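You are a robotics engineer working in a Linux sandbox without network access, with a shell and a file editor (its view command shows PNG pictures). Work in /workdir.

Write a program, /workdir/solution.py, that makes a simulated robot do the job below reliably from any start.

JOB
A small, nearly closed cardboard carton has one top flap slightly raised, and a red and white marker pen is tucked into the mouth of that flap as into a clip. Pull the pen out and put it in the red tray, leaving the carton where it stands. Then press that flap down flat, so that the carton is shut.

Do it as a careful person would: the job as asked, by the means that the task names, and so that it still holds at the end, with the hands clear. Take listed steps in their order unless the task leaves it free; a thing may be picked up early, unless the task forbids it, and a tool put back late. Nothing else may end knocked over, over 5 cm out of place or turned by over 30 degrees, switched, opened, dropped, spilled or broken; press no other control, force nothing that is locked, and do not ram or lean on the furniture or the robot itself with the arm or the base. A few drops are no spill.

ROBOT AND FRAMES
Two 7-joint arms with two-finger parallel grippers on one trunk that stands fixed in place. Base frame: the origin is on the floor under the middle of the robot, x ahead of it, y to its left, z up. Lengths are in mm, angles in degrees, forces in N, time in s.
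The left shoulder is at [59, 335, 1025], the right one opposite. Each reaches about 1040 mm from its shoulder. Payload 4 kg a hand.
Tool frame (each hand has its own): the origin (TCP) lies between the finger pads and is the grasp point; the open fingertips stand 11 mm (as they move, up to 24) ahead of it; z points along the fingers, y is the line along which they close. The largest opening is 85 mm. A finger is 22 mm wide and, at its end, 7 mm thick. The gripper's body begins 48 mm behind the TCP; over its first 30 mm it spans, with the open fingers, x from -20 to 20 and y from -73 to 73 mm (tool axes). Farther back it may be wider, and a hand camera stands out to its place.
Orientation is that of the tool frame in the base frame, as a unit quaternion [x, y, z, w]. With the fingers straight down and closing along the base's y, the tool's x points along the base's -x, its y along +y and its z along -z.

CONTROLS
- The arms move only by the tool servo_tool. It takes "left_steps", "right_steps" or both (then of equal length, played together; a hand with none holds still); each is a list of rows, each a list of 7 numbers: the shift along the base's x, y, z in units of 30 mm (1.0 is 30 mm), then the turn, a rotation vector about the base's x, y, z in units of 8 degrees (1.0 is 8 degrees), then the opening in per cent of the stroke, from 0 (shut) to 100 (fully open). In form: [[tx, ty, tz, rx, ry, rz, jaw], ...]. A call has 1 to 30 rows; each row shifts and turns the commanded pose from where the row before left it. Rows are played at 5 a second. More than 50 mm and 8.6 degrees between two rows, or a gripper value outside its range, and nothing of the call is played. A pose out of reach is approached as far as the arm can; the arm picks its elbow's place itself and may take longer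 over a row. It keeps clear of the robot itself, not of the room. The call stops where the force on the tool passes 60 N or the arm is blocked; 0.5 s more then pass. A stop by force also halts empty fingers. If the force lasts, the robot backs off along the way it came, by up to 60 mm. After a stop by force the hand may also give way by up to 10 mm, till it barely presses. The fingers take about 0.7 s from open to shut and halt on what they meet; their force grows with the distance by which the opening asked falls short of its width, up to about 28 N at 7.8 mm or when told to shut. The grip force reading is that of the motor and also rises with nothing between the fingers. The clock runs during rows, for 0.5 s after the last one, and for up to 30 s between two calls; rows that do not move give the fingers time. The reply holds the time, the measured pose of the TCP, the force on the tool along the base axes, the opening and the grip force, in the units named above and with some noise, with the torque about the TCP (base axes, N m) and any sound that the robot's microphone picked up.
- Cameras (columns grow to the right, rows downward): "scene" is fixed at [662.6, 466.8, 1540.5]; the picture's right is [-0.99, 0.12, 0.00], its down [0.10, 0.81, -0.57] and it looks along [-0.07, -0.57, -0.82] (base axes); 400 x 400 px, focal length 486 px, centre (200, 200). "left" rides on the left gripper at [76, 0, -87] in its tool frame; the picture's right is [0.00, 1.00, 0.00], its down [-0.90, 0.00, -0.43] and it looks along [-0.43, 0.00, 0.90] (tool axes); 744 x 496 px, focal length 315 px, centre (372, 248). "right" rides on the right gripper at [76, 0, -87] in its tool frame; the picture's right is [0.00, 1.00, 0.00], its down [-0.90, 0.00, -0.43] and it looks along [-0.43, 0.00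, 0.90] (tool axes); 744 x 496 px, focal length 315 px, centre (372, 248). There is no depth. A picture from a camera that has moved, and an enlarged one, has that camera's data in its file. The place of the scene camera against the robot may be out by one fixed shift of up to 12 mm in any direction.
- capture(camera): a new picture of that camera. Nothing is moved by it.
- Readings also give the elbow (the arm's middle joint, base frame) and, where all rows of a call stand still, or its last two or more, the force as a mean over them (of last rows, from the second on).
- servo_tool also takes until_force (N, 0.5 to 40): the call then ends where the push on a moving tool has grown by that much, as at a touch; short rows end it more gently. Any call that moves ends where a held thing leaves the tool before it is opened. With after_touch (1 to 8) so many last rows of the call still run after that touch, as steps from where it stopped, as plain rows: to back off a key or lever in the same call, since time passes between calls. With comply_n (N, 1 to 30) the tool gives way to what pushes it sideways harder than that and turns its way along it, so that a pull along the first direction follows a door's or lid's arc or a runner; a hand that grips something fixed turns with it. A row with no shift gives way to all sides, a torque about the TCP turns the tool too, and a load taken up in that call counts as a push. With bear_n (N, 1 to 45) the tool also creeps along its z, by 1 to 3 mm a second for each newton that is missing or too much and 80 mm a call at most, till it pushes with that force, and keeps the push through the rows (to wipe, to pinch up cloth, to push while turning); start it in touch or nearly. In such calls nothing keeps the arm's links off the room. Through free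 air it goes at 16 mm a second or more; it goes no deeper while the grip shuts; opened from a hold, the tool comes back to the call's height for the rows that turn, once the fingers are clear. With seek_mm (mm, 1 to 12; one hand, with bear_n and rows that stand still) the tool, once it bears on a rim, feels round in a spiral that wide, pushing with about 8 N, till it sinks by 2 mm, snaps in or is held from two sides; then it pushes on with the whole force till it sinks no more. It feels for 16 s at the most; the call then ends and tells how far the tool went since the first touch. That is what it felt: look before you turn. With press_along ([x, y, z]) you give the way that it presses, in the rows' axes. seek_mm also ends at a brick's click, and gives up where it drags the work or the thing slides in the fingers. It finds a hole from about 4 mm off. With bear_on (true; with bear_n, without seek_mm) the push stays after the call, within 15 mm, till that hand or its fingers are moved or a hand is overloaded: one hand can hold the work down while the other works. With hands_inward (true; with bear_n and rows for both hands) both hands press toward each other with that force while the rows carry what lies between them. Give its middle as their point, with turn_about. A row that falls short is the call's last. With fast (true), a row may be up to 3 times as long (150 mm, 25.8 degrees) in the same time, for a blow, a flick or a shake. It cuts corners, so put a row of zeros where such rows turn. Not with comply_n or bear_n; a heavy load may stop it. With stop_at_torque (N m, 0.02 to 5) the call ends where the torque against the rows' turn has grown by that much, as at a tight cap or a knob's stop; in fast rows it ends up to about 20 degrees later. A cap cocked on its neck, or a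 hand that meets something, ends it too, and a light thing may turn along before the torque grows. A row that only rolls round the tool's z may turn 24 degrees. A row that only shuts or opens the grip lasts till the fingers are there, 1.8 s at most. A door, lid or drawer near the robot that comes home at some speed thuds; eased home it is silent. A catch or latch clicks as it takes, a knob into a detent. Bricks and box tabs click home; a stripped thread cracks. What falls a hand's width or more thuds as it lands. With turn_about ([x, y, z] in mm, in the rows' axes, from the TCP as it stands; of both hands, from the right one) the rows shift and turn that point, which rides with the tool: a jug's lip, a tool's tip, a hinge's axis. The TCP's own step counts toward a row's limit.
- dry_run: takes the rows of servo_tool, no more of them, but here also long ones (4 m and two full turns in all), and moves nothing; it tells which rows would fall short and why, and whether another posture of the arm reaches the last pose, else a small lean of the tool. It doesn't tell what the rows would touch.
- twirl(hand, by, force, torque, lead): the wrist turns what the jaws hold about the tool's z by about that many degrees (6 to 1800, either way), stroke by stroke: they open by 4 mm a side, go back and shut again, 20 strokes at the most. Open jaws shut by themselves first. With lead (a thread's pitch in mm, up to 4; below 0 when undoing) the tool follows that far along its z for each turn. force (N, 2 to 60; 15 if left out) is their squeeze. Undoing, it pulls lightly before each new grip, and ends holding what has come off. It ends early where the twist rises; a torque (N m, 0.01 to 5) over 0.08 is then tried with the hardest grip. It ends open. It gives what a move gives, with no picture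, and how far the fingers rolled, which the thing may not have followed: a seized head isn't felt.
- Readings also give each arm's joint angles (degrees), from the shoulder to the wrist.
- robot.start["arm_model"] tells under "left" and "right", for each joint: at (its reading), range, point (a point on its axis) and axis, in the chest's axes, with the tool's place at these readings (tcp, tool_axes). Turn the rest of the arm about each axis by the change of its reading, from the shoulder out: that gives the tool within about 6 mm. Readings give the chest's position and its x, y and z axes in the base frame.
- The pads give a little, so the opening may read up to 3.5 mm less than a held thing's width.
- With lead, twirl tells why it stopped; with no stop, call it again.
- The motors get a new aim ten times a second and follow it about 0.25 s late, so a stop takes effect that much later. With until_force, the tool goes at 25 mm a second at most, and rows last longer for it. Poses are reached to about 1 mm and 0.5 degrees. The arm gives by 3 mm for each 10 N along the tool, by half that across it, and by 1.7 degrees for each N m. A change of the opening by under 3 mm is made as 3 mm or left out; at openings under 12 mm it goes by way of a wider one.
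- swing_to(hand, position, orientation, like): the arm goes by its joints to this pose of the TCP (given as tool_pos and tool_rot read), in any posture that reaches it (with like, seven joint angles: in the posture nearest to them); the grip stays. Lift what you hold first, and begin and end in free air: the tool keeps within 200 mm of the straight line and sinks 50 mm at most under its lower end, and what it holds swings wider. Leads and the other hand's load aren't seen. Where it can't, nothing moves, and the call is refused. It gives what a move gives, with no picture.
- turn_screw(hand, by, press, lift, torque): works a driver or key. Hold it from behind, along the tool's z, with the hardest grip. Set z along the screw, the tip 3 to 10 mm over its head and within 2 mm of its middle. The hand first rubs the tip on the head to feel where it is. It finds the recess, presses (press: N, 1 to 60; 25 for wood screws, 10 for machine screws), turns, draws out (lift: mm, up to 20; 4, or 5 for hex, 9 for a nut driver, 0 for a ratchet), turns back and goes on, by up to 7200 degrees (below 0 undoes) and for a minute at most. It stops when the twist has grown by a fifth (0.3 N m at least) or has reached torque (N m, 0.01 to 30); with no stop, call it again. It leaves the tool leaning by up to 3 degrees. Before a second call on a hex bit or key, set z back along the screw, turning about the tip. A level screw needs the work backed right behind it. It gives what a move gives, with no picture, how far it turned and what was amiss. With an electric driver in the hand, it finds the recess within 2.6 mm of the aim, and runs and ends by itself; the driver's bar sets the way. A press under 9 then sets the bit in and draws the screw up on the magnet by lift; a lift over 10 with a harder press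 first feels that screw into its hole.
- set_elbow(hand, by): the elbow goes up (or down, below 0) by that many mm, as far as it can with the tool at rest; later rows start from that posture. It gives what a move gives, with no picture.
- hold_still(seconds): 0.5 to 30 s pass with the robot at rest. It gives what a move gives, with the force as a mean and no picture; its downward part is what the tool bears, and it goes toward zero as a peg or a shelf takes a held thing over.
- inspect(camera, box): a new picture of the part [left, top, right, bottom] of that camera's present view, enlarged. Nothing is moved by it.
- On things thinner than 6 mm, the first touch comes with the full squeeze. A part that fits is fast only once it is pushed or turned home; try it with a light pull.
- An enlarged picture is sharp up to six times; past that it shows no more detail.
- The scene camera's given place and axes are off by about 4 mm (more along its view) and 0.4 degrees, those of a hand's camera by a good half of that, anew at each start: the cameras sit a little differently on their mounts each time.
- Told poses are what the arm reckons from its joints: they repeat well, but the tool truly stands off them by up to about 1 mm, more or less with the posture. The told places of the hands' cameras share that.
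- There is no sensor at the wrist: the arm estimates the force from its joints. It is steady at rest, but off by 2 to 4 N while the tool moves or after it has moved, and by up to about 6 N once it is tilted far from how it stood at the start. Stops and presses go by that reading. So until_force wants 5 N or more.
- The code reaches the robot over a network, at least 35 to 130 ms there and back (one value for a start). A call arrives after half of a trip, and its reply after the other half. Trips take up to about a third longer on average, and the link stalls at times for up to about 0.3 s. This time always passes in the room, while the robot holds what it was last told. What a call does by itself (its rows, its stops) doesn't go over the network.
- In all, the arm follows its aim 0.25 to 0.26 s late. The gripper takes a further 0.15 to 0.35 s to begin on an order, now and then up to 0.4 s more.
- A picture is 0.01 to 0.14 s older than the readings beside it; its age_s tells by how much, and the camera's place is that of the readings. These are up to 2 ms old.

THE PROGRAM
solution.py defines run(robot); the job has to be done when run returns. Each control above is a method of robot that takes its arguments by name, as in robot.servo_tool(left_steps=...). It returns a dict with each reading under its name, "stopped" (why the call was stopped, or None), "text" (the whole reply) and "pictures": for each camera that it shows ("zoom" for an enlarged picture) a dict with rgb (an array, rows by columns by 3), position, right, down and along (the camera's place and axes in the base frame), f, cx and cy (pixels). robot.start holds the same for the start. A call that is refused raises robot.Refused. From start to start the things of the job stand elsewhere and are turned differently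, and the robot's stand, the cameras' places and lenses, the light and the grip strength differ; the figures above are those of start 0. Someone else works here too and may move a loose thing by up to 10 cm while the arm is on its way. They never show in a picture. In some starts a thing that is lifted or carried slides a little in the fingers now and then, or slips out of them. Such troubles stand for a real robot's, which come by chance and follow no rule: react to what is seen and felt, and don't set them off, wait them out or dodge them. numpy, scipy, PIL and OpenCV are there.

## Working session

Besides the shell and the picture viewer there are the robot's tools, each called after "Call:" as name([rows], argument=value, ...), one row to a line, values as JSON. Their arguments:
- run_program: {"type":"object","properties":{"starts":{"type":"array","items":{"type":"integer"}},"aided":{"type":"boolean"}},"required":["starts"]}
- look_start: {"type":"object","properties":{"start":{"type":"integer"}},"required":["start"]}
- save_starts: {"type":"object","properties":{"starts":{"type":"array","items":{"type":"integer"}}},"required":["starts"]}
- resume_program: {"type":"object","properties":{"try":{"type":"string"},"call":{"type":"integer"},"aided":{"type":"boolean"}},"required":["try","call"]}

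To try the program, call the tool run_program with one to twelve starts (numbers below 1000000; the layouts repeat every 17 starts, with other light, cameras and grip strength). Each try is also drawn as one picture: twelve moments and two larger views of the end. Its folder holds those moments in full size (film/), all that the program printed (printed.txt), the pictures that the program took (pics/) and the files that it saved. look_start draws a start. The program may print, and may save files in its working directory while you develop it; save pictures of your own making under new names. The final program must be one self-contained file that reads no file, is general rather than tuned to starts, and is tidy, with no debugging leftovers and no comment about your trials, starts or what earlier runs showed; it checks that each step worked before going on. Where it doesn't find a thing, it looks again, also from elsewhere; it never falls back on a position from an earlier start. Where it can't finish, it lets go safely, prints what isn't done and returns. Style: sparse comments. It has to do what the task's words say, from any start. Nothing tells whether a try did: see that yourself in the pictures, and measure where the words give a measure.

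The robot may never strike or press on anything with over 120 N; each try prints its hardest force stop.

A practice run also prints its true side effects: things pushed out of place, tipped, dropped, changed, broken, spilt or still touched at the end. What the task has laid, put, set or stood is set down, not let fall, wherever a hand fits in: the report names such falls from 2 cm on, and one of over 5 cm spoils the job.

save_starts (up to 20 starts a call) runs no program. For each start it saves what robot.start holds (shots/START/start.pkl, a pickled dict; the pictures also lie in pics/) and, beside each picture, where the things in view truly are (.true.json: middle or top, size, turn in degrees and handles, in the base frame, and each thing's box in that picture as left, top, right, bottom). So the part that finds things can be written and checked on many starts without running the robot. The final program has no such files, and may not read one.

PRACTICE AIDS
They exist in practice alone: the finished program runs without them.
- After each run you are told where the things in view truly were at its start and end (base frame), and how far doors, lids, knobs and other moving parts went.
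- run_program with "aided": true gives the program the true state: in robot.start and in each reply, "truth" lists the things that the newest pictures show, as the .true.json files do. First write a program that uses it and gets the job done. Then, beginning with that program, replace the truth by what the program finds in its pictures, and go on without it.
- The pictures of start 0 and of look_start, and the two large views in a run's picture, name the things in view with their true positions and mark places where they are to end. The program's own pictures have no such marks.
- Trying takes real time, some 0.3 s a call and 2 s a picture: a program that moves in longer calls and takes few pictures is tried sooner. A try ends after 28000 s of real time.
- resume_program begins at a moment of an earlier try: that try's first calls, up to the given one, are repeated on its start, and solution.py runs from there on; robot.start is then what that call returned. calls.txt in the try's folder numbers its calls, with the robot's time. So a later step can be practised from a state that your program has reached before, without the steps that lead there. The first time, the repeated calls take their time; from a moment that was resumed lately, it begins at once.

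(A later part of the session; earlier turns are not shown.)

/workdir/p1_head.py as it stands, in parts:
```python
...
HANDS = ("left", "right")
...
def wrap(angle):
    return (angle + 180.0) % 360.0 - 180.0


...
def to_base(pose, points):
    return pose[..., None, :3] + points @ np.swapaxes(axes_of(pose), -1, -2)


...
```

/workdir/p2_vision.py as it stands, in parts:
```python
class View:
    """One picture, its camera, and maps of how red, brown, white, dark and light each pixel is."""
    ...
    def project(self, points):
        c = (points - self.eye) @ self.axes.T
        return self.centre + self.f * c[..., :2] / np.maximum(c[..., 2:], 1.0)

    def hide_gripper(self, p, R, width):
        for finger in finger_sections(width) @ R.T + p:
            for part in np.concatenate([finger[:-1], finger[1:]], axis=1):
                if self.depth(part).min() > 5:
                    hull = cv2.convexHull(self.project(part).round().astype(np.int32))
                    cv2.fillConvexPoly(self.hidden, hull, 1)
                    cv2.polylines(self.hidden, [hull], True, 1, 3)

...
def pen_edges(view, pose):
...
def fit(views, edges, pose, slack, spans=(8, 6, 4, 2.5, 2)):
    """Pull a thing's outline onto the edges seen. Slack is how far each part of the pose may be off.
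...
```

```bash
cd /workdir && cat dev.py fault.py f1.py; ls runs | tail -20; cat $(find runs/011_start14 -name trace.txt) | cut -c1-220
```

```text
import pickle, time
np.set_printoptions(precision=1, suppress=True, linewidth=200, legacy='1.25')
_run = run
def run(robot):
    out = open('trace.txt', 'w'); log = []
    def say(*a): print(*a, file=out, flush=True)
    def wrapm(cls, name, show):
        f = getattr(cls, name)
        def g(self, *a, **k):
            t = time.process_time()
            try: r = f(self, *a, **k)
            except Exception as e:
                say(name, 'raised', repr(e)); raise
            show(self, a, k, r, time.process_time() - t); return r
        setattr(cls, name, g)
    def follow(A, a, k, r, dt):
        h = a[0]; n = A.now
        say(f"{n['time']:6.1f} {h} n={len(a[1])} to {a[1][-1]} err {A.here(h) - a[1][-1]} F {n[h+'_ft_force']} w {n[h+'_grip_width']} {n['stopped'] or ''}", *[l for l in n['text'].split('\n') if 'heard' in l or 'sound' in l])
    wrapm(Arms, 'follow', follow)
    wrapm(Arms, 'set_opening', lambda A, a, k, r, dt: say(f"{A.now['time']:6.1f} {a} w {A.width(a[0])} F {A.now['left_ft_force']} {A.now['right_ft_force']} {A.now['stopped'] or ''}"))
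    for name in ('grasp', 'best_hold', 'pen_in_tray', 'seam_width'):
        wrapm(Job, name, lambda J, a, k, r, dt, name=name: say('   ', name, r, f'{dt:.2f}s'))
    wrapm(Job, 'plan_release', lambda J, a, k, r, dt: J.carrier and say('    release', round(r[0], 1), r[1], f'{dt:.2f}s'))
    wrapm(Job, 'locate', lambda J, a, k, r, dt: say('    see', a[0], r, getattr(J, a[0]), f'{dt:.2f}s'))
    g = globals(); _fit = g['fit']
    def fit2(views, edges, pose, *a, **k):
        r = _fit(views, edges, pose, *a, **k)
        if edges.__name__ != '<lambda>': say('      fit', edges.__name__, r[0], round(r[1], 2))
        return r
    g['fit'] = fit2
    _view = Job.view
    def view(J, h, picture):
        log.append(dict(cam=h, pic=picture, pose={x: J.arms.pose(x) for x in HANDS}, w={x: J.arms.width(x) for x in HANDS}, shift=list(J.eye_shifts[h]), time=J.arms.now['time'], pen=J.pen, tray=J.tray, carton=J.carton))
        return _view(J, h, picture)
    Job.view = view
    class Spy:
        def __getattr__(self, n): return getattr(robot, n)
        def capture(self, **k):
            r = robot.capture(**k)
            for t in r.get('truth', []):
                if t['name'] == 'marker pen' and k['camera'] == 'left': say('      TRUE pen', t['centre'], t['yaw'], t['tilt'], t['foot_top_z'])
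            return r
    try: _run(Spy())
    finally:
        if KEEP: pickle.dump(log, open('log.pkl', 'wb'))
KEEP = True


# practice only: injected faults, chosen by the tray's place
_run2 = run
def run(robot):
    tr = [t for t in robot.start['truth'] if t['name'] == 'red reject tray'][0]
    x, y = (tr.get('top') or tr['centre'])[:2]
    fault = FAULTS.get((round(x), round(y)), FAULTS.get('any'))
    print('FAULT', fault)
    state = dict(n=0)
    _deliver, _grasp, _press = Job.deliver, Job.grasp, Job.press_flap
    def drop_at(J, pen):
        h = J.carrier
        hold = J.hold.copy()
        for roll in (0, -10, -20, -30, 10, 20, 30):
            hold[4] = roll; p, R = hand_poses(pen, hold)
            if J.arms.spare_reach(h, p, R) > 0: break
        J.travel(h, J.arms.stance(h, p, R))
        J.arms.set_opening(h, 40); J.arms.shift(h, [0, 0, 40]); J.arms.set_opening(h, 0)
        raise Setback('injected drop')
    def deliver(J):
        state['n'] += 1
        if state['n'] == 1:
            if fault[0] == 'tray_rel': drop_at(J, np.r_[to_base(J.tray, np.array([fault[1]], float))[0], 180 + wrap(J.tray[3] + fault[2]) % 180 - 90, 0])
            if fault[0] == 'abs': drop_at(J, np.r_[J.carton[:3] + fault[1], fault[2], 0])
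            if fault[0] == 'moved': J.tray = J.tray + fault[1]
        return _deliver(J)
    def grasp(J, h, holds):
        if fault[0] == 'giver' and holds is HANDOVER_HOLDS and state.setdefault('g', 0) < fault[1]:
            state['g'] += 1
            if fault[2]: J.look()
            seen = J.views
            J.arms.set_opening(OTHER[h], 34); J.arms.set_opening(OTHER[h], 0)
            if fault[2]: J.viewed_at = J.arms.now
        return _grasp(J, h, holds)
    Job.deliver, Job.grasp = deliver, grasp
    _run2(robot)
FAULTS = {(821,59):('giver',1,0), (733,56):('giver',2,1), (766,223):('abs',[-20,170,30],130), (720,333):('abs',[-10,-135,30],60),
 (828,285):('tray_rel',[0,55,52],0), (790,195):('moved',[70,-70,0,15,0])}
006_start3
006_start5
006_start7
006_start8
007_start10
007_start2
007_start3
008_start1
008_start4
009_start1
010_start10
010_start2
010_start3
010_start4
011_start1
011_start14
011_start5
011_start6
011_start7
011_start9
   6.4 left n=16 to [ 700.  215. 1010.    0.  -30.    0.] err [-1.1  0.5  0.3  0.1  0.1  0.1] F [-2.7, 0.6, 1.9] w 85.0 
  12.8 right n=16 to [ 700. -215. 1010.    0.  -30.    0.] err [-0.5 -1.1  1.2  0.2 -0.1  0.2] F [-0.4, -1.9, -0.6] w 85.0 
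      TRUE pen [763.0, -93.0, 845.0] -90.0 0 [836.0, 854.0]
      fit tray_edges [719.8 333.9 777.8 170.9  -0. ] 1.0
      fit tray_edges [719.8 333.9 777.8  -9.1   0. ] 1.0
      fit tray_edges [719.8 333.9 777.8 170.9  -0. ] 1.0
      fit tray_edges [718.6 334.5 776.9 170.9  -0. ] 1.0
    see tray True [718.6 334.5 776.9 170.9  -0. ] 0.17s
      fit pen_edges [764.6 -92.8 841.1  89.9  -1.2] 0.97
      fit pen_edges [611.  303.7 799.3 171.3 -11. ] 0.29
      fit pen_edges [612.9 299.8 813.  175.  -23.5] 0.24
      fit pen_edges [617.8 300.7 813.3 168.4   1.1] 0.2
    see pen True [764.6 -92.8 841.1  89.9  -1.2] 0.69s
      fit carton_edges [770.2 -70.1 779.4  90.    0. ] 1.0
      fit carton_edges [770.2 -70.1 779.4  90.    0. ] 1.0
    see carton True [770.2 -70.1 779.4  90.    0. ] 0.04s
      fit tray_edges [719.8 333.9 777.8 170.9  -0. ] 1.0
    see tray True [719.8 333.9 777.8 170.9  -0. ] 0.02s
      fit pen_edges [764.6 -92.8 841.2  89.9  -1.2] 0.97
    see pen True [764.6 -92.8 841.2  89.9  -1.2] 0.02s
    pen_in_tray False 0.00s
      fit carton_edges [770.4 -71.  778.1 270.   -0. ] 1.0
    see carton True [770.4 -71.  778.1 270.   -0. ] 0.02s
    best_hold [-68.  12.  32.   0.  -4.] 0.01s
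    best_hold [ -2.  12. -25.   0.  -6.] 0.00s
  20.0 right n=9 to [ 759.9 -202.9  903.9   33.2   -3.6  -89. ] err [-0.  -1.4 -0.2 -0.   0.2 -0.4] F [0.2, -0.4, -2.1] w 36.8 
  26.8 left n=14 to [734.7 -38.1 920.3 -41.8  -5.9 -90.5] err [ 0.5  0.3  1.5 -0.2  0.1  0. ] F [-0.2, -0.9, 1.2] w 36.4 
      TRUE pen [763.0, -93.0, 845.0] -90.0 0 [836.0, 854.0]
      fit carton_edges [769.8 -69.3 780.3 269.7  -0. ] 0.88
    see carton True [769.8 -69.3 780.3 269.7  -0. ] 0.07s
      fit pen_edges [763.6 -90.4 847.8  90.1  -4.7] 0.88
    best_hold [-68.  12.  32.   0.   0.] 0.01s
  28.4 right n=2 to [ 763.7 -177.2  867.8   36.7    0.   -89.9] err [ 0.7  0.5 -0.2  0.   0.2  0.3] F [0.4, -0.2, -0.7] w 36.8 
  29.8 right n=1 to [ 763.7 -165.3  851.8   36.7    0.   -89.9] err [-0.6 -0.  -0.1 -0.1 -0.1 -0.1] F [1.5, -1.4, -3.1] w 36.8 
  31.1 ('right', 0) w 19.9 F [-0.6, -1.9, 0.0] [1.6, -0.3, -2.9] 
    grasp [-68.  12.  32.   0.   0.] 0.04s
  32.6 right n=1 to [ 741.3 -165.1  852.8   36.7    0.   -89.9] err [ 0.5 -0.5  0.  -0.1 -0.2 -0.1] F [1.8, -1.0, -1.8] w 19.9 
  34.0 right n=3 to [ 741.3 -156.   896.6   18.7    0.   -89.9] err [-0.1  0.2 -0.3  0.1  0.2  0. ] F [1.8, -1.5, -1.6] w 19.9 
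      TRUE pen [740.0, -88.0, 868.0] -89.0 18 [839.0, 898.0]
      fit pen_edges [741.5 -89.3 874.9  91.2   2.3] 0.7
    best_hold [ -2.  12. -25.   0. -12.] 0.00s
  36.0 left n=2 to [735.2 -76.8 902.7 -27.2 -11.9 -91.3] err [ 0.2 -0.9  0.1  0.2  0.2  0.1] F [-1.6, 0.3, 0.7] w 36.4 
  37.4 left n=1 to [739.2 -85.9 885.3 -27.2 -11.9 -91.3] err [ 0.3 -0.4 -0.9 -0.2  0.1 -0.4] F [-1.7, -0.3, 1.1] w 36.4 
  38.8 ('left', 0) w 17.1 F [-0.4, -0.8, 1.2] [0.4, -0.7, -1.7] 
    grasp [ -2.  12. -25.   0. -12.] 0.09s
  40.0 ('right', 28.0) w 27.6 F [-1.5, -0.6, 0.2] [0.2, -0.4, -1.8] 
  41.1 right n=1 to [ 741.  -171.2  944.2   18.6    0.2  -89.9] err [ 0.5 -0.4 -0.5 -0.   0.2  0. ] F [0.6, 0.1, -2.4] w 27.6 
follow raised Setback('the left hand stopped short (out of reach)')
  43.6 ('right', 28.0) w 27.6 F [-0.7, 0.0, 1.1] [0.8, -1.1, -0.9] 
  44.8 right n=1 to [ 741.9 -187.2  991.    18.6    0.3  -89.9] err [-0.8 -0.3 -0.8  0.   0.   0. ] F [1.4, -0.4, -3.2] w 27.6 
    release -1.8 [717.4 335.8 809.1] 0.01s
follow raised Setback('the left hand stopped short (stopped in row 13 (left hand): the held thing left the tool; the commanded pose is now the measured one)')
  49.5 ('left', 28.0) w 28.0 F [-1.2, 0.0, 0.2] [2.1, -0.4, -0.3] 
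  50.7 left n=1 to [714.6 194.8 912.6 -18.7 -14.3 -59.2] err [ 0.2  0.4 -0.5 -0.1  0.1 -0. ] F [-0.7, -0.4, -0.5] w 28.0 
  51.5 ('right', 28.0) w 27.6 F [-0.7, -0.3, -0.2] [2.2, -0.5, -0.4] 
  52.9 right n=1 to [ 741.5 -203.2 1038.5   18.6    0.3  -89.9] err [ -1.8  10.1 -30.3   0.   -0.3   0. ] F [0.7, -0.9, 0.3] w 27.6 
      TRUE pen [737.0, 125.0, 789.0] -63.0 18 [778.0, 801.0]
      fit tray_edges [719.4 335.8 777.7 171.5  -0. ] 0.96
    see tray True [719.4 335.8 777.7 171.5  -0. ] 0.07s
      fit pen_edges [ 738.5 -101.   869.3  104.3  -12.5] 0.09
      fit pen_edges [745.6  63.2 838.4 105.2 -13.8] 0.3
    see pen False [741.5 -89.3 874.9  91.2   2.3] 0.07s
      fit pen_edges [ 738.5 -101.   869.3  104.3  -12.5] 0.09
      fit pen_edges [737.9 126.8 787.5 116.2   1.1] 0.88
      fit pen_edges [737.9 126.8 787.5 116.2   1.1] 0.88
      fit pen_edges [785.9 438.7 786.1 102.6   7.2] 0.29
      fit pen_edges [680.3 229.6 843.4 101.7  -0.7] 0.16
    see pen True [737.9 126.8 787.5 116.2   1.1] 1.26s
    pen_in_tray False 0.00s
      fit carton_edges [769.4 -68.8 778.2 269.8  -0. ] 0.95
    see carton True [769.4 -68.8 778.2 269.8  -0. ] 0.02s
  61.2 right n=14 to [ 520. -330. 1080.    0.  -30.    0.] err [-1.7  0.1  0.4  0.1  0.1 -0.1] F [1.2, -1.3, -1.3] w 84.7 
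  63.3 left n=6 to [738.1 126.4 869.5  -1.   -0.5 -63.8] err [ 0.6 -0.2  2.2 -0.2 -0.1  0.2] F [-0.7, -0.2, 1.9] w 36.0 
      TRUE pen [737.0, 125.0, 789.0] -63.0 18 [778.0, 801.0]
      fit pen_edges [738.  126.7 786.6 116.7  -1.7] 0.62
    best_hold [-2.  6.  0.  0. -5.] 0.00s
  65.0 left n=2 to [736.5 122.4 824.3   3.8  -3.7 -63.4] err [-0.7  0.2 -1.6  0.2  0.1 -0.2] F [0.2, 0.9, 1.2] w 36.0 
  66.4 left n=1 to [737.8 123.7 804.4   3.8  -3.7 -63.4] err [ 0.3 -0.1  1.  -0.2 -0.3 -0.3] F [-1.2, 0.0, 4.6] w 36.0 
  67.8 ('left', 0) w 16.8 F [-1.4, -0.3, 4.8] [-0.2, 0.2, -0.1] 
    grasp [-2.  6.  0.  0. -5.] 0.10s
    release 3.2 [720.  333.4 809.5] 0.01s
  70.8 left n=11 to [720.  333.4 848.5   3.9  -3.1 -38.5] err [ 1.   1.  -2.1  0.1  0.1 -0.2] F [-0.8, 0.8, 1.7] w 16.8 
      TRUE pen [719.0, 336.0, 830.0] -39.0 22 [816.0, 843.0]
      fit tray_edges [719.9 333.5 780.2 170.9  -0. ] 0.94
    see tray True [719.9 333.5 780.2 170.9  -0. ] 0.06s
    release 3.5 [722.5 333.5 812.1] 0.01s
  72.4 left n=2 to [722.5 333.5 824.1  -3.9   3.2 -39.1] err [-0.4 -0.2  0.  -0.1 -0.  -0.2] F [-1.7, 0.6, 3.2] w 16.8 
  74.0 left n=1 to [722.5 333.5 812.1  -3.9   3.2 -39.1] err [-0.4 -0.4 -0.6 -0.  -0.1  0.3] F [-1.6, 0.7, 2.3] w 16.8 
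  75.2 ('left', 28.0) w 28.3 F [-1.6, 0.7, 2.6] [-1.7, -1.0, -0.5] 
  76.4 left n=1 to [724.9 336.5 861.4  -3.9   3.1 -38.8] err [ 0.2  0.5  0.3 -0.1  0.   0. ] F [-1.2, -0.1, 1.4] w 28.3 
  80.6 left n=8 to [624.6 333.3 938.7  -0.1 -38.   -0.1] err [-0.1 -0.4  0.4 -0.   0.1 -0.1] F [0.7, 0.8, 1.6] w 85.0 
      TRUE pen [715.0, 326.0, 792.0] -39.0 18 [780.0, 803.0]
      fit tray_edges [719.2 332.7 779.4 170.9  -0. ] 1.0
    see tray True [719.2 332.7 779.4 170.9  -0. ] 0.08s
      fit pen_edges [714.1 327.5 791.9 141.2   0.5] 0.71
      fit pen_edges [705.2 326.5 823.5 132.5  34.6] 0.64
      fit pen_edges [704.3 326.3 826.1 131.8  35.7] 0.64
      fit pen_edges [704.2 326.4 826.2 131.8  35.7] 0.64
      fit pen_edges [713.4 327.6 793.7 141.6  -2.6] 0.71
    see pen True [714.1 327.5 791.9 141.2   0.5] 0.30s
    pen_in_tray True 0.00s
  83.5 left n=10 to [ 520.  330. 1080.    0.  -30.    0.] err [-0.2  0.1 -1.5 -0.1 -0.2  0.1] F [0.2, 0.8, 0.4] w 85.0 
  87.1 right n=16 to [674.4 -68.5 923.2  -0.1 -38.   -0.2] err [ 0.4  0.2  0.2 -0.1 -0.   0.2] F [0.0, -0.6, 0.4] w 84.7 
      TRUE pen [715.0, 326.0, 792.0] -39.0 18 [780.0, 803.0]
      fit carton_edges [770.6 -70.9 778.8 269.8  -0. ] 1.0
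    see carton True [770.6 -70.9 778.8 269.8  -0. ] 0.06s
    seam_width 13.8 0.03s
  90.2 right n=7 to [787.3 -71.  905.9  -0.1 -20.   -0.2] err [ 0.   0.3  0.6  0.1 -0.  -0.2] F [1.1, -1.1, 0.7] w 0.0 
  91.2 right n=1 to [787.3 -71.  882.9  -0.1 -20.   -0.2] err [-0.1  0.2 -1.2 -0.  -0.  -0.2] F [1.4, -1.5, -0.8] w 0.0 
  96.3 right n=1 to [787.3 -71.  852.9  -0.1 -20.   -0.2] err [ 0.2  0.3  9.6  0.2 -0.   0.3] F [1.0, -0.8, 0.9] w 0.0 stopped in row 20 (right hand): the force on the tool changed by as much as was asked; the commanded 
  99.1 right n=1 to [787.5 -70.7 907.5   0.1 -20.    0.1] err [-0.4 -0.4 -0.9  0.   0.  -0. ] F [0.7, -1.8, -1.4] w 0.0 
 100.1 left n=3 to [ 520.  330. 1080.    0.  -30.    0.] err [-0.3  0.  -0.5 -0.1 -0.1  0.1] F [-0.5, 0.4, 1.3] w 85.0 
 103.0 right n=7 to [675.6 -70.7 923.8  -0.1 -38.   -0.2] err [-0.1  0.2  0.5 -0.2 -0.2  0. ] F [0.1, -2.9, -0.5] w 85.0 
      TRUE pen [715.0, 326.0, 792.0] -39.0 18 [780.0, 803.0]
      fit carton_edges [771.6 -70.6 777.8 269.9  -0. ] 1.0
    see carton True [771.6 -70.6 777.8 269.9  -0. ] 0.06s
    seam_width 0.8 0.02s
 104.5 left n=1 to [ 519.8  330.  1119.5   -0.1  -30.1    0.1] err [-0.1 -0.2  0.7  0.   0.  -0. ] F [0.3, 1.6, 0.7] w 85.0 
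 105.5 right n=1 to [675.6 -70.1 963.6  -0.5 -38.1  -0.1] err [-0.6 -0.6  0.3  0.   0.1  0. ] F [0.2, -1.1, -0.2] w 85.0 
```

```bash
cd /workdir && cat loadlogs.py t_fit.py | head -120; ls runs/011_start14 runs/011_start14/*/ | head -60
```

```text
import pickle,glob,numpy as np
def logs(pat='runs/005_start*'):
    out={}
    for d in sorted(glob.glob(pat),key=lambda s:int(s.split('start')[1])):
        f=glob.glob(d+'/**/log.pkl',recursive=True)
        if f: out[int(d.split('start')[1])]=pickle.load(open(f[0],'rb'))
    return out
from loadlogs import *
import time
exec(open('p1_head.py').read()+open('p2_vision.py').read())
np.set_printoptions(precision=1,suppress=True,linewidth=200)
L=logs()
def truth(log):
    T={t['name']:t for e in log for t in e['truth'] if 'centre' in t}
    pen=np.array([*T['marker pen']['centre'],90,0.]); pen[0]+=1; c=T['screw carton']['centre']; t=T['red reject tray']
    return pen,np.array([c[0],c[1],780,-90,0.]),np.array([*t['centre'][:2],780,t['yaw'],0.])
rng=np.random.default_rng(0)
if __name__=='__main__':
  for k,log in L.items():
    pen,box,tray=truth(log); S={}
    for h in HANDS:
        r=[camera_shift(e['pic'],*e['pose'][h],e['w'][h]) for e in log if e['cam']==h]
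        S[h]=r[0][0]
    def V(i,cal=1):
        e=log[i]; h=e['cam']; v=View(e['pic'],cal*e['pose'][h][1]@S[h]); v.hide_gripper(*e['pose'][h],e['w'][h]); return v
    def f(ids,ed,t,sl,cal=1):
        p,q=fit([V(i,cal) for i in ids],ed,t+rng.uniform(-1,1,5)*[3,3,3,2,0],sl); return f"{p-t} {q:.2f}"
    print('   pen',*[f(i,pen_edges,pen,(20,20,20,20,3)) for i in ([1],[3],[5],[1,5])],'raw',f([3],pen_edges,pen,(20,20,20,20,3),0))
    print('   box',*[f(i,carton_edges,box,(20,20,20,20,.01)) for i in ([1],[5])],' tray',*[f(i,tray_edges,tray,(20,20,20,20,.01)) for i in ([0],[6])])
runs/011_start14:
calls.txt
film
film.png
log.pkl
pics
printed.txt
solution.py
trace.txt

runs/011_start14/film/:
00_0s.png
01_6s.png
02_20s.png
03_27s.png
04_39s.png
05_45s.png
06_61s.png
07_66s.png
08_81s.png
09_87s.png
10_103s.png
11_106s.png

runs/011_start14/pics/:
000_left.json
000_left.png
000_right.json
000_right.png
000_scene.json
000_scene.png
005_left.json
005_left.png
006_right.json
006_right.png
011_left.json
011_left.png
012_right.json
012_right.png
019_left.json
019_left.png
020_right.json
020_right.png
037_left.json
037_left.png
038_right.json
038_right.png
042_left.json
042_left.png
043_right.json
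043_right.png
049_left.json
049_left.png
050_right.json
050_right.png
058_left.json
058_left.png
059_right.json
059_right.png
063_left.json
```

```bash
cd /workdir && cat > t_ho.py <<'E'
import pickle,sys,numpy as np,cv2
exec(open('p1_head.py').read()+open('p2_vision.py').read())
np.set_printoptions(precision=1,suppress=True,linewidth=200)
log=pickle.load(open(sys.argv[1]+'/log.pkl','rb'))
def V(e):
    h=e['cam']; v=View(e['pic'],e['pose'][h][1]@np.median(e['shift'] or [np.zeros(3)],axis=0))
    for x in HANDS: v.hide_gripper(*e['pose'][x],e['w'][x])
    return v
for i,e in enumerate(log[:8]): print(i,e['cam'],e['time'],e['pen'],e['shift'])
ims=[]
for i,poses in ((2,[[763.6,-90.4,847.8,90.1,-4.7],[763.5,-93,845,90,0]]),(4,[[741.5,-89.3,874.9,91.2,2.3],[740.5,-88,868,91,18]])):
  for j in (i,i+1):
    e=log[j]; v=V(e); im=np.array(e['pic']['rgb'],np.uint8).copy()
    im[v.hidden>0]=im[v.hidden>0]//2+np.array([0,0,60],np.uint8)
    im=cv2.resize(im,None,fx=2,fy=2)
    for pose,c in zip(poses,((255,255,0),(0,255,0))):
        pose=np.array(pose,float)
        pts,n,col=pen_edges(v,pose)
        for q in v.project(to_base(pose,pts)): cv2.circle(im,tuple(((q+.5)*2).astype(int)),3,c,-1)
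    ims.append(im[:, 300:1200])
cv2.imwrite('m.png',np.vstack([np.hstack(ims[:2]),np.hstack(ims[2:])])[:,:,::-1])
E
python t_ho.py runs/011_start14
```

```text
0 left 12.8 None [array([ 1. , -1.6, -1.9]), array([ 0.1, -3. , -1.8])]
1 right 12.8 None [array([ 0.5, -0. , -1.4]), array([ 1.4, -1. , -1.7])]
2 left 26.8 [764.6 -92.8 841.2  89.9  -1.2] [array([ 1. , -1.6, -1.9]), array([ 0.1, -3. , -1.8])]
3 right 26.8 [764.6 -92.8 841.2  89.9  -1.2] [array([ 0.5, -0. , -1.4]), array([ 1.4, -1. , -1.7])]
4 left 34.0 [741.2 -86.  869.6  90.1  13.3] [array([ 1. , -1.6, -1.9]), array([ 0.1, -3. , -1.8])]
5 right 34.0 [741.2 -86.  869.6  90.1  13.3] [array([ 0.5, -0. , -1.4]), array([ 1.4, -1. , -1.7])]
6 left 52.9 [741.5 -89.3 874.9  91.2   2.3] [array([ 1. , -1.6, -1.9]), array([ 0.1, -3. , -1.8])]
7 right 52.9 [741.5 -89.3 874.9  91.2   2.3] [array([ 0.5, -0. , -1.4]), array([ 1.4, -1. , -1.7])]
```

View /workdir/m.png

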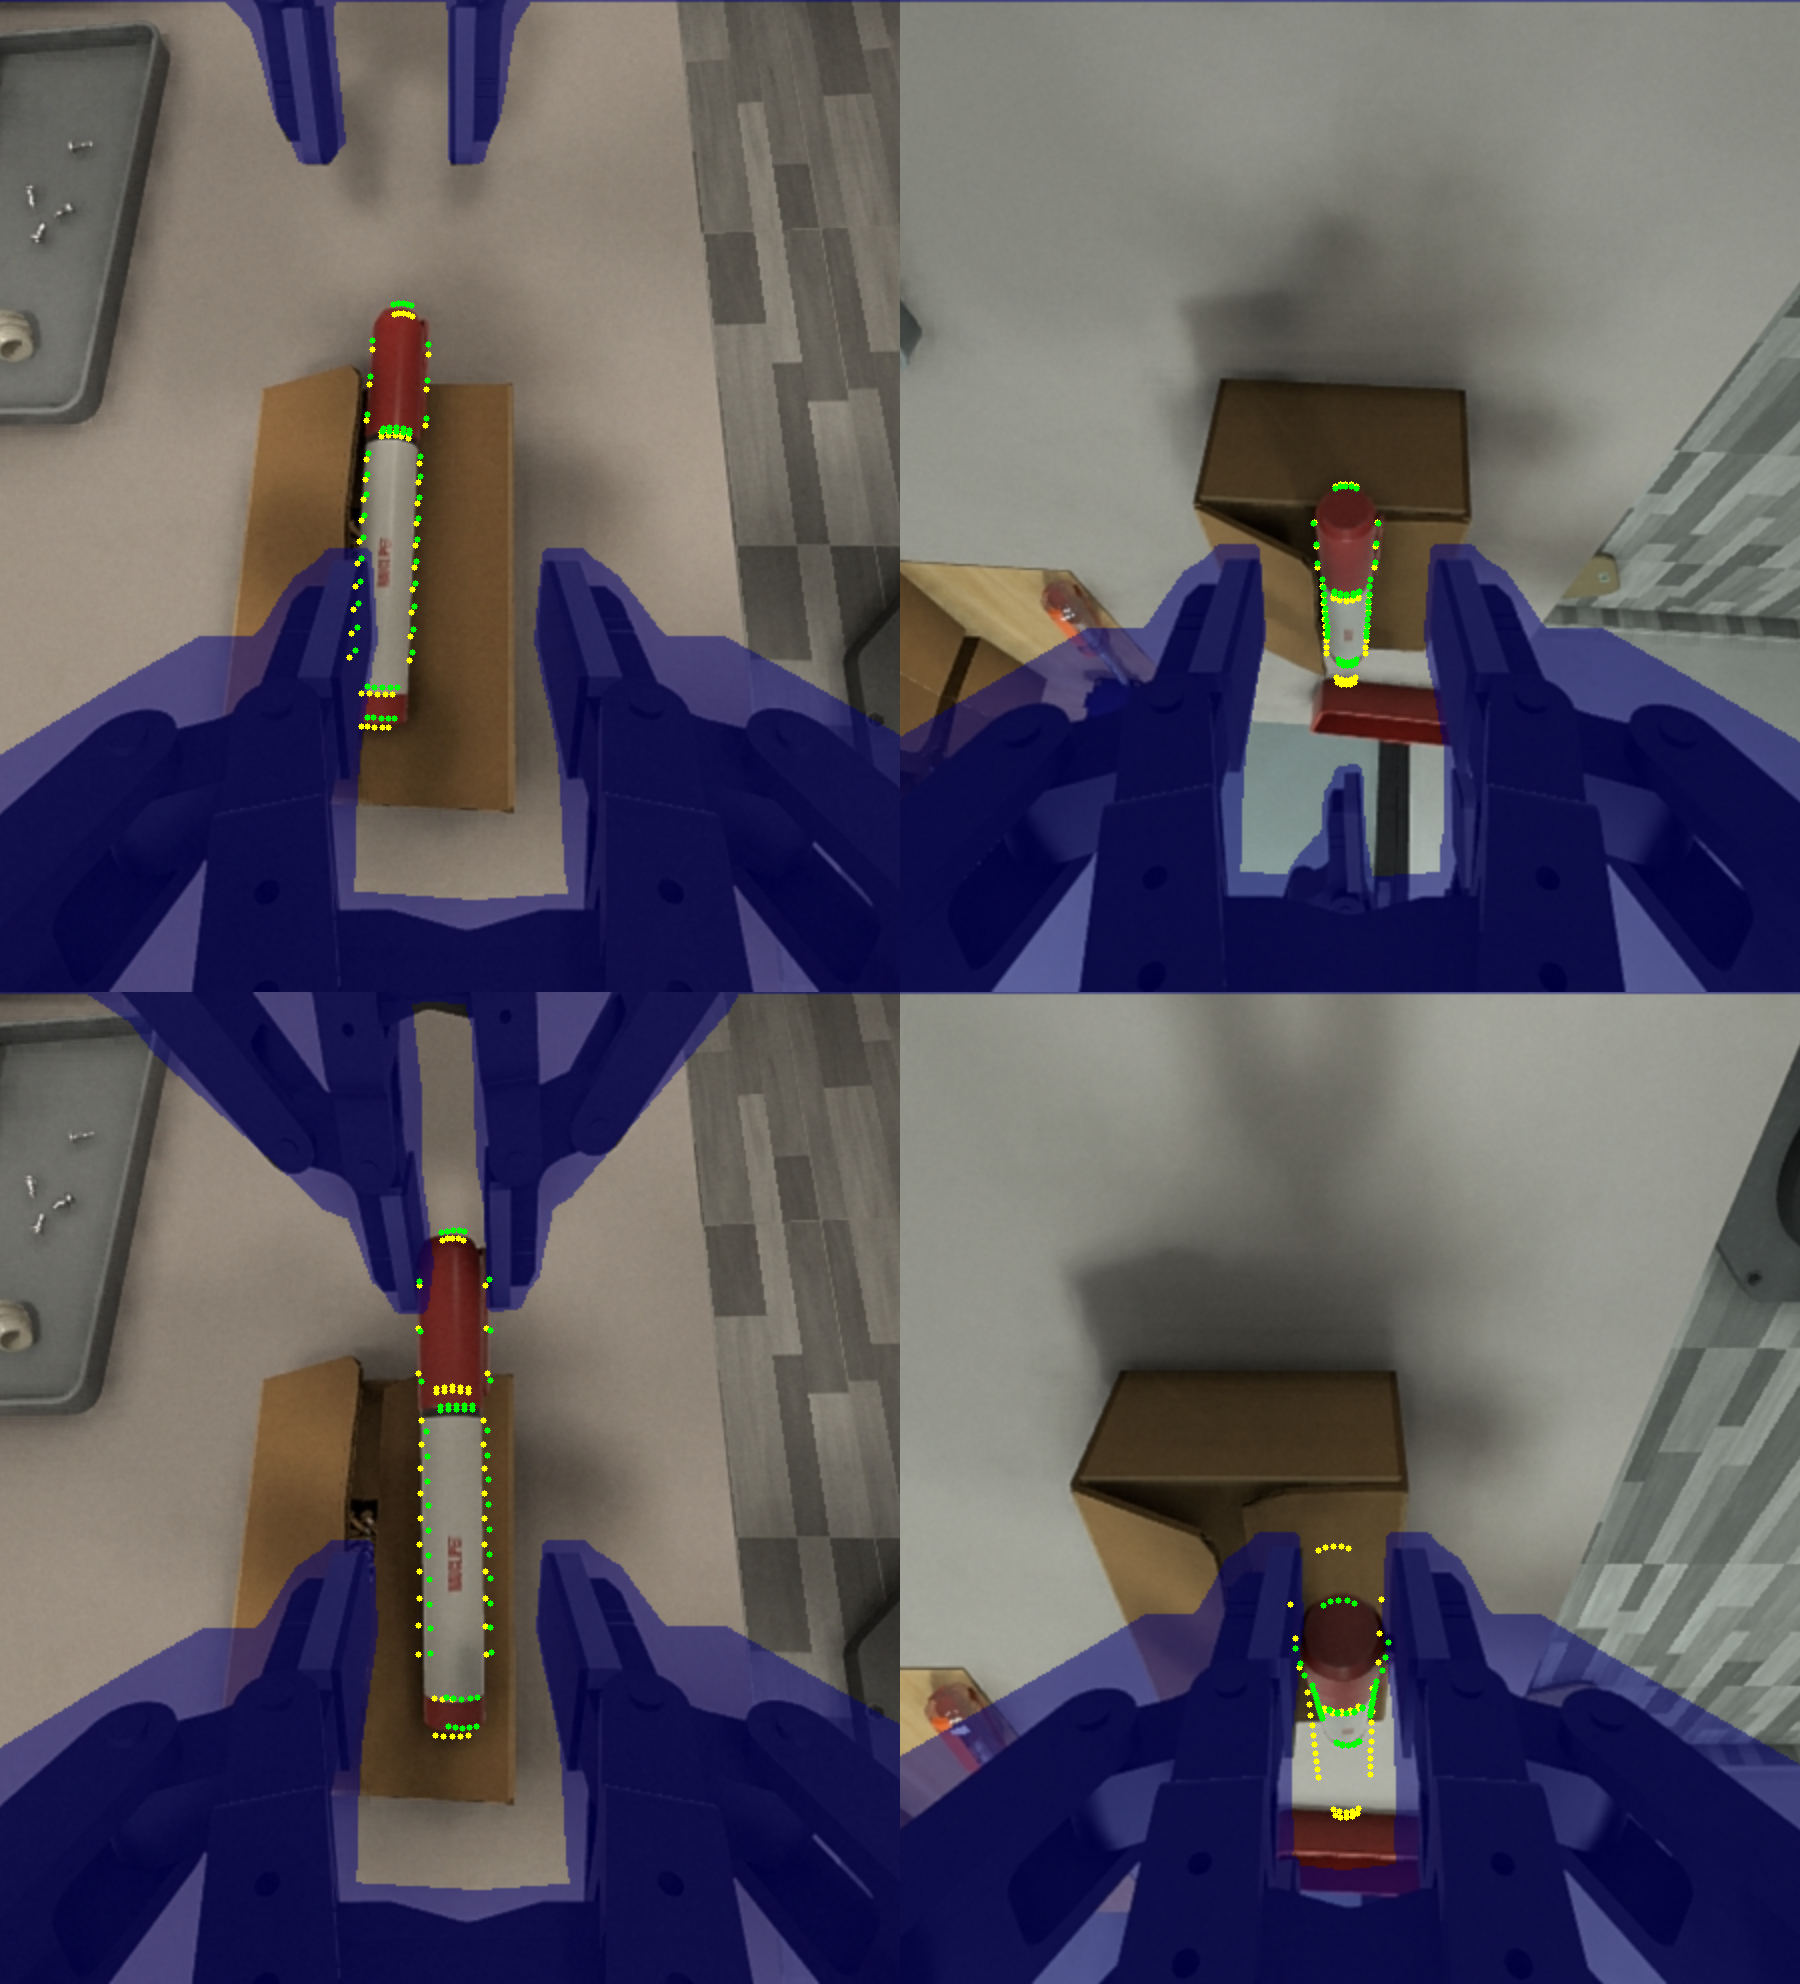

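```bash
cd /workdir && cat > mkset.py <<'E'
import pickle,glob,re,numpy as np,json
S=[]
for d in sorted(glob.glob('runs/0*_start*')):
    try: log=pickle.load(open(d+'/log.pkl','rb')); tr=open(d+'/trace.txt').read().split('\n')
    except Exception: continue
    T=[(i,l) for i,l in enumerate(tr) if 'TRUE pen' in l]
    pairs=[(a,b) for a,b in zip(log,log[1:]) if a['cam']=='left' and b['cam']=='right' and a['pic']['rgb'].shape==b['pic']['rgb'].shape==(496,744,3) and abs(a['pic']['f']-315)<40 and abs(b['pic']['f']-315)<40]
    print(d,len(T),len(pairs))
    if len(T)!=len(pairs): continue
    for (i,l),(a,b) in zip(T,pairs):
        n=[float(x) for x in re.findall(r'-?[\d.]+',l)]
        S.append(dict(run=d,a=a,b=b,true=n))
pickle.dump(S,open('set.pkl','wb'))
print(len(S))
E
python mkset.py
```

```text
runs/009_start1 14 7
runs/010_start10 8 8
runs/010_start2 8 8
runs/010_start3 28 28
runs/010_start4 8 8
runs/011_start1 11 11
runs/011_start14 9 9
runs/011_start5 13 13
runs/011_start6 9 9
runs/011_start7 8 8
runs/011_start9 9 9
111
```

```bash
cd /workdir && cat > t_set.py <<'E'
import pickle,sys,numpy as np,cv2
exec(open('p1_head.py').read()+open('p2_vision.py').read())
np.set_printoptions(precision=1,suppress=True,linewidth=200)
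S=pickle.load(open('set.pkl','rb'))
def V(e):
    h=e['cam']; v=View(e['pic'],e['pose'][h][1]@np.median(e['shift'] or [np.zeros(3)],axis=0))
    for x in HANDS: v.hide_gripper(*e['pose'][x],e['w'][x])
    return v
W=(14,10,6,4,2.5,2); T=(25,25,25,25,10)
if __name__=='__main__':
  for s in S:
    a,b=s['a'],s['b']; x,y,z,yaw,tilt,lo,hi=s['true']
    if a['pen'] is None or not 30<a['w']['left']<40 : continue
    pitch=np.degrees(np.arcsin((hi-lo-18)/135)) if hi-lo>26 else 0
    t=np.array([x,y,z,yaw+180,pitch]); vs=[V(a),V(b)]
    def f(v,sl=T,sp=W):
        p,q=fit(v,pen_edges,a['pen'],sl,sp); d=p-t; d[3]=wrap(d[3]); return f"{d} {q:.2f}"
    print(s['run'][5:],round(b['w']['right']),'guess',a['pen']-t,'| both',f(vs),'| L',f(vs[:1]))
E
python t_set.py
```

```text
010_start10 36 guess [ 0.7 -0.  -2.8 -0.4 -0.7] | both [ 0.6  1.3  0.8 -0.1 -0.9] 1.00 | L [ 0.9  1.2 -0.2 -0.3 -0.2] 1.00
010_start10 20 guess [ 1.2  0.   1.3 -1.1 -0.2] | both [ 0.7  0.5 -0.3 -0.1 -0.6] 1.00 | L [ 1.   0.4 -0.6 -0.2 -0.6] 1.00
010_start2 36 guess [ 1.   1.1 -3.7 -0.1 -1.5] | both [ 1.6  0.9  1.2 -0.1 -0.8] 0.98 | L [ 2.2  0.9  0.9 -0.4 -0. ] 0.98
010_start2 20 guess [ 2.1 -0.1 -0.2 -1.1 -0. ] | both [ 1.2 -0.5  2.6  2.  -5.8] 0.72 | L [ 2.3  0.3 -0.6 -0.   0. ] 1.00
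010_start3 36 guess [-0.1  1.6 -0.4  0.4 -0.2] | both [ 0.4  1.4  0.9 -0.3 -0.7] 1.00 | L [ 0.7  1.4  0.7 -0.5 -0.1] 1.00
010_start3 20 guess [ 0.1  2.1  0.4 -0.3  0.1] | both [ 0.9  0.7  0.  -0.2  0.1] 1.00 | L [ 1.   0.5 -1.1 -0.3  0.4] 1.00
010_start3 36 guess [ 0.2  1.2  1.  -0.5 -0.7] | both [ 0.4  1.4  2.7 -0.4 -3.1] 0.98 | L [ 0.6  1.   0.8 -0.3 -0.1] 1.00
010_start3 20 guess [ 0.   1.2  2.4 -0.4 -4.2] | both [  0.6  -1.    6.   -0.5 -12.4] 0.69 | L [ 0.7  0.5 -0.9 -0.4 -0.9] 1.00
010_start3 36 guess [ 0.2  0.4  1.  -0.6 -0.6] | both [-0.   0.9  1.9 -0.4 -2.3] 1.00 | L [ 0.1  0.6  0.4 -0.3 -0.2] 1.00
010_start3 20 guess [-0.   2.   2.6 -0.4 -2. ] | both [  0.5  -1.7   5.8  -0.7 -11.7] 0.71 | L [ 0.7 -0.4 -0.9 -0.5 -0.1] 1.00
010_start3 36 guess [ 0.1  0.8  1.1 -0.8 -0.7] | both [ 0.3  0.9  1.2 -0.8 -0.8] 0.98 | L [ 0.4  0.8  0.5 -0.7 -0.2] 1.00
010_start3 20 guess [ 0.3  0.5  1.7 -0.8 -0.4] | both [ 1.   0.3  0.1 -0.1  0.7] 1.00 | L [ 1.1 -0.1 -1.3 -0.4 -0.2] 1.00
010_start3 36 guess [ 0.5  1.6  1.  -0.6 -0.7] | both [ 0.3  1.2  2.1 -0.5 -2. ] 1.00 | L [ 0.5  1.   0.8 -0.4 -0.1] 1.00
010_start3 20 guess [ 0.4  1.4  2.7 -0.5 -2.5] | both [  1.2  -1.3   6.3  -0.9 -13.1] 0.71 | L [ 1.4  0.2 -0.9 -0.7 -0.2] 1.00
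010_start3 36 guess [ 0.1  0.4  0.3  0.2 -0.6] | both [ 0.1  0.9  1.3  0.2 -2.8] 1.00 | L [ 0.3  0.6 -0.6  0.1 -0.2] 1.00
010_start3 19 guess [ 1.2  0.9  1.   0.2 -4.3] | both [  0.9  -1.5   5.2  -0.1 -12. ] 0.67 | L [ 1.2 -0.1 -1.2  0.3 -1.7] 0.96
010_start4 37 guess [ 1.5 -0.8  2.3 -0.3  0.5] | both [ 1.3  0.6  0.3 -0.2 -0.3] 0.98 | L [ 0.6  0.9  1.7 -0.  -0.7] 0.98
010_start4 19 guess [ 2.1 -0.4 -0.2 -1.2 -0.5] | both [ 1.8 -0.4  0.  -0.9 -0.7] 1.00 | L [ 1.4 -0.2  0.7 -0.8 -0.9] 1.00
011_start1 36 guess [-0.7  1.2 -1.4 -0.7  0.1] | both [ 0.   0.6  1.6 -0.  -0.6] 0.98 | L [ 0.7  0.4  0.3 -0.2  0.6] 1.00
011_start1 0 guess [-0.7  5.4 22.1 -0.  17.4] | both [ 0.8  0.  -0.6 -0.6  1.4] 0.94 | L [ 1.   0.4  0.3  0.4 -2.3] 1.00
011_start1 28 guess [-0.7 -0.3  1.6 -0.  -0.6] | both [ 0.2  0.7  1.1 -0.2  0. ] 0.95 | L [ 1.1 -0.  -0.5  0.1  0.9] 1.00
011_start1 36 guess [ 0.3  0.7 -3.  -1.  -0.5] | both [ 1.1 -0.1  0.3 -0.5 -0.6] 0.95 | L [ 1.8 -0.2 -0.   0.1  0.5] 1.00
011_start1 18 guess [ 0.2  0.7  0.8 -0.5 -4.8] | both [ 0.8 -0.2 -0.3  0.6 -3.3] 0.96 | L [ 0.9 -0.4 -1.   0.2 -3.1] 0.98
011_start14 37 guess [ 1.6  0.2 -3.8 -0.1 -1.2] | both [ 0.6  2.6  2.8  0.1 -4.7] 0.88 | L [ 1.4  1.9 -0.1 -0.5  0.3] 1.00
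011_start14 20 guess [ 1.2  2.   1.6 -0.9 -4.3] | both [  1.5  -1.3   6.9   0.2 -15.4] 0.70 | L [ 2.   1.  -0.4 -0.8 -0.1] 1.00
011_start14 85 guess [ 0.9  1.8 -1.5 -0.8  1.1] | both [ 1.   1.7 -2.4 -0.3 -1.7] 0.62 | L [ 0.6  1.6 -1.5 -0.2 -0.5] 0.62
011_start5 36 guess [ 0.2 -0.3 -0.6 -0.7  2.8] | both [ 0.9  0.9 -0.3 -0.3 -0.1] 0.98 | L [ 1.6  0.8 -0.4 -0.6  0.9] 1.00
011_start5 20 guess [ 1.4 -0.  -0.8 -1.3  0.7] | both [ 1.7 -0.4 -0.7 -0.6  0.2] 1.00 | L [ 1.9 -0.2 -0.6 -1.1  0.8] 1.00
011_start5 36 guess [-0.6 -0.3 -1.2  0.4  0.1] | both [-0.2  0.3 -1.3  0.5 -0.1] 0.95 | L [ 0.1  0.4 -0.8  0.6  0.9] 1.00
011_start5 18 guess [ 0.9 -0.7 -0.9 -0.5 -3.8] | both [ 0.8 -0.7 -1.8  0.9 -2.6] 0.96 | L [ 0.8 -0.5 -1.5  0.  -2.3] 0.96
011_start5 36 guess [ 0.5  0.2 -1.6  0.1  0.2] | both [ 0.5  0.3 -1.1  0.5 -0.3] 0.98 | L [ 0.8  0.2 -1.9  0.4  1.1] 1.00
011_start5 18 guess [ 0.2  0.2 -0.6  0.5 -4. ] | both [ 0.5 -0.2 -1.6  0.9 -3.1] 0.96 | L [ 0.4 -0.  -1.6  0.6 -2.3] 0.96
011_start6 36 guess [ 0.1  1.2 -3.2 -0.2 -1.2] | both [ 0.6  1.   0.8 -0.3 -0.6] 1.00 | L [ 1.   0.8 -0.3 -0.5  0.2] 1.00
011_start6 20 guess [ 0.   0.7  0.3 -0.3  0.2] | both [ 0.8  0.6 -0.8 -0.2  0. ] 1.00 | L [ 1.1  0.5 -1.7 -0.4  0.3] 1.00
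011_start6 85 guess [-0.2  0.1  0.3  1.1  1.9] | both [ 0.3  0.6 -0.4 -0.1  0.3] 0.77 | L [ 0.7  0.9 -0.8 -0.7 -0.1] 0.62
011_start7 36 guess [ 1.3 -0.7 -1.8 -0.2 -0.1] | both [ 0.9  0.3 -0.3 -0.4 -0.3] 0.98 | L [ 1.   0.6  0.8 -0.6  0.2] 1.00
011_start7 20 guess [ 0.2  0.2  0.2 -1.4  0.1] | both [ 1.  -0.5 -0.2 -0.9  0.7] 1.00 | L [ 1.1 -0.6 -0.2 -1.1  0.1] 1.00
011_start9 36 guess [ 0.9  0.8 -1.4  0.3  0.1] | both [  0.2   3.    4.7   2.2 -12. ] 0.65 | L [ 0.5  1.3 -0.1 -0.3  0.1] 1.00
011_start9 17 guess [ -0.8   2.2   2.9   3.2 -13. ] | both [ 0.3  1.1  1.  -0.8 -2.2] 1.00 | L [ 0.6  0.9 -0.7 -0.5 -1. ] 1.00
011_start9 85 guess [-1.3  0.3  0.3 -0.4 -1.2] | both [-3.6 -0.5  2.8  2.1  7. ] 0.61 | L [-2.2  0.5  0.1  0.6  0.7] 0.62
```

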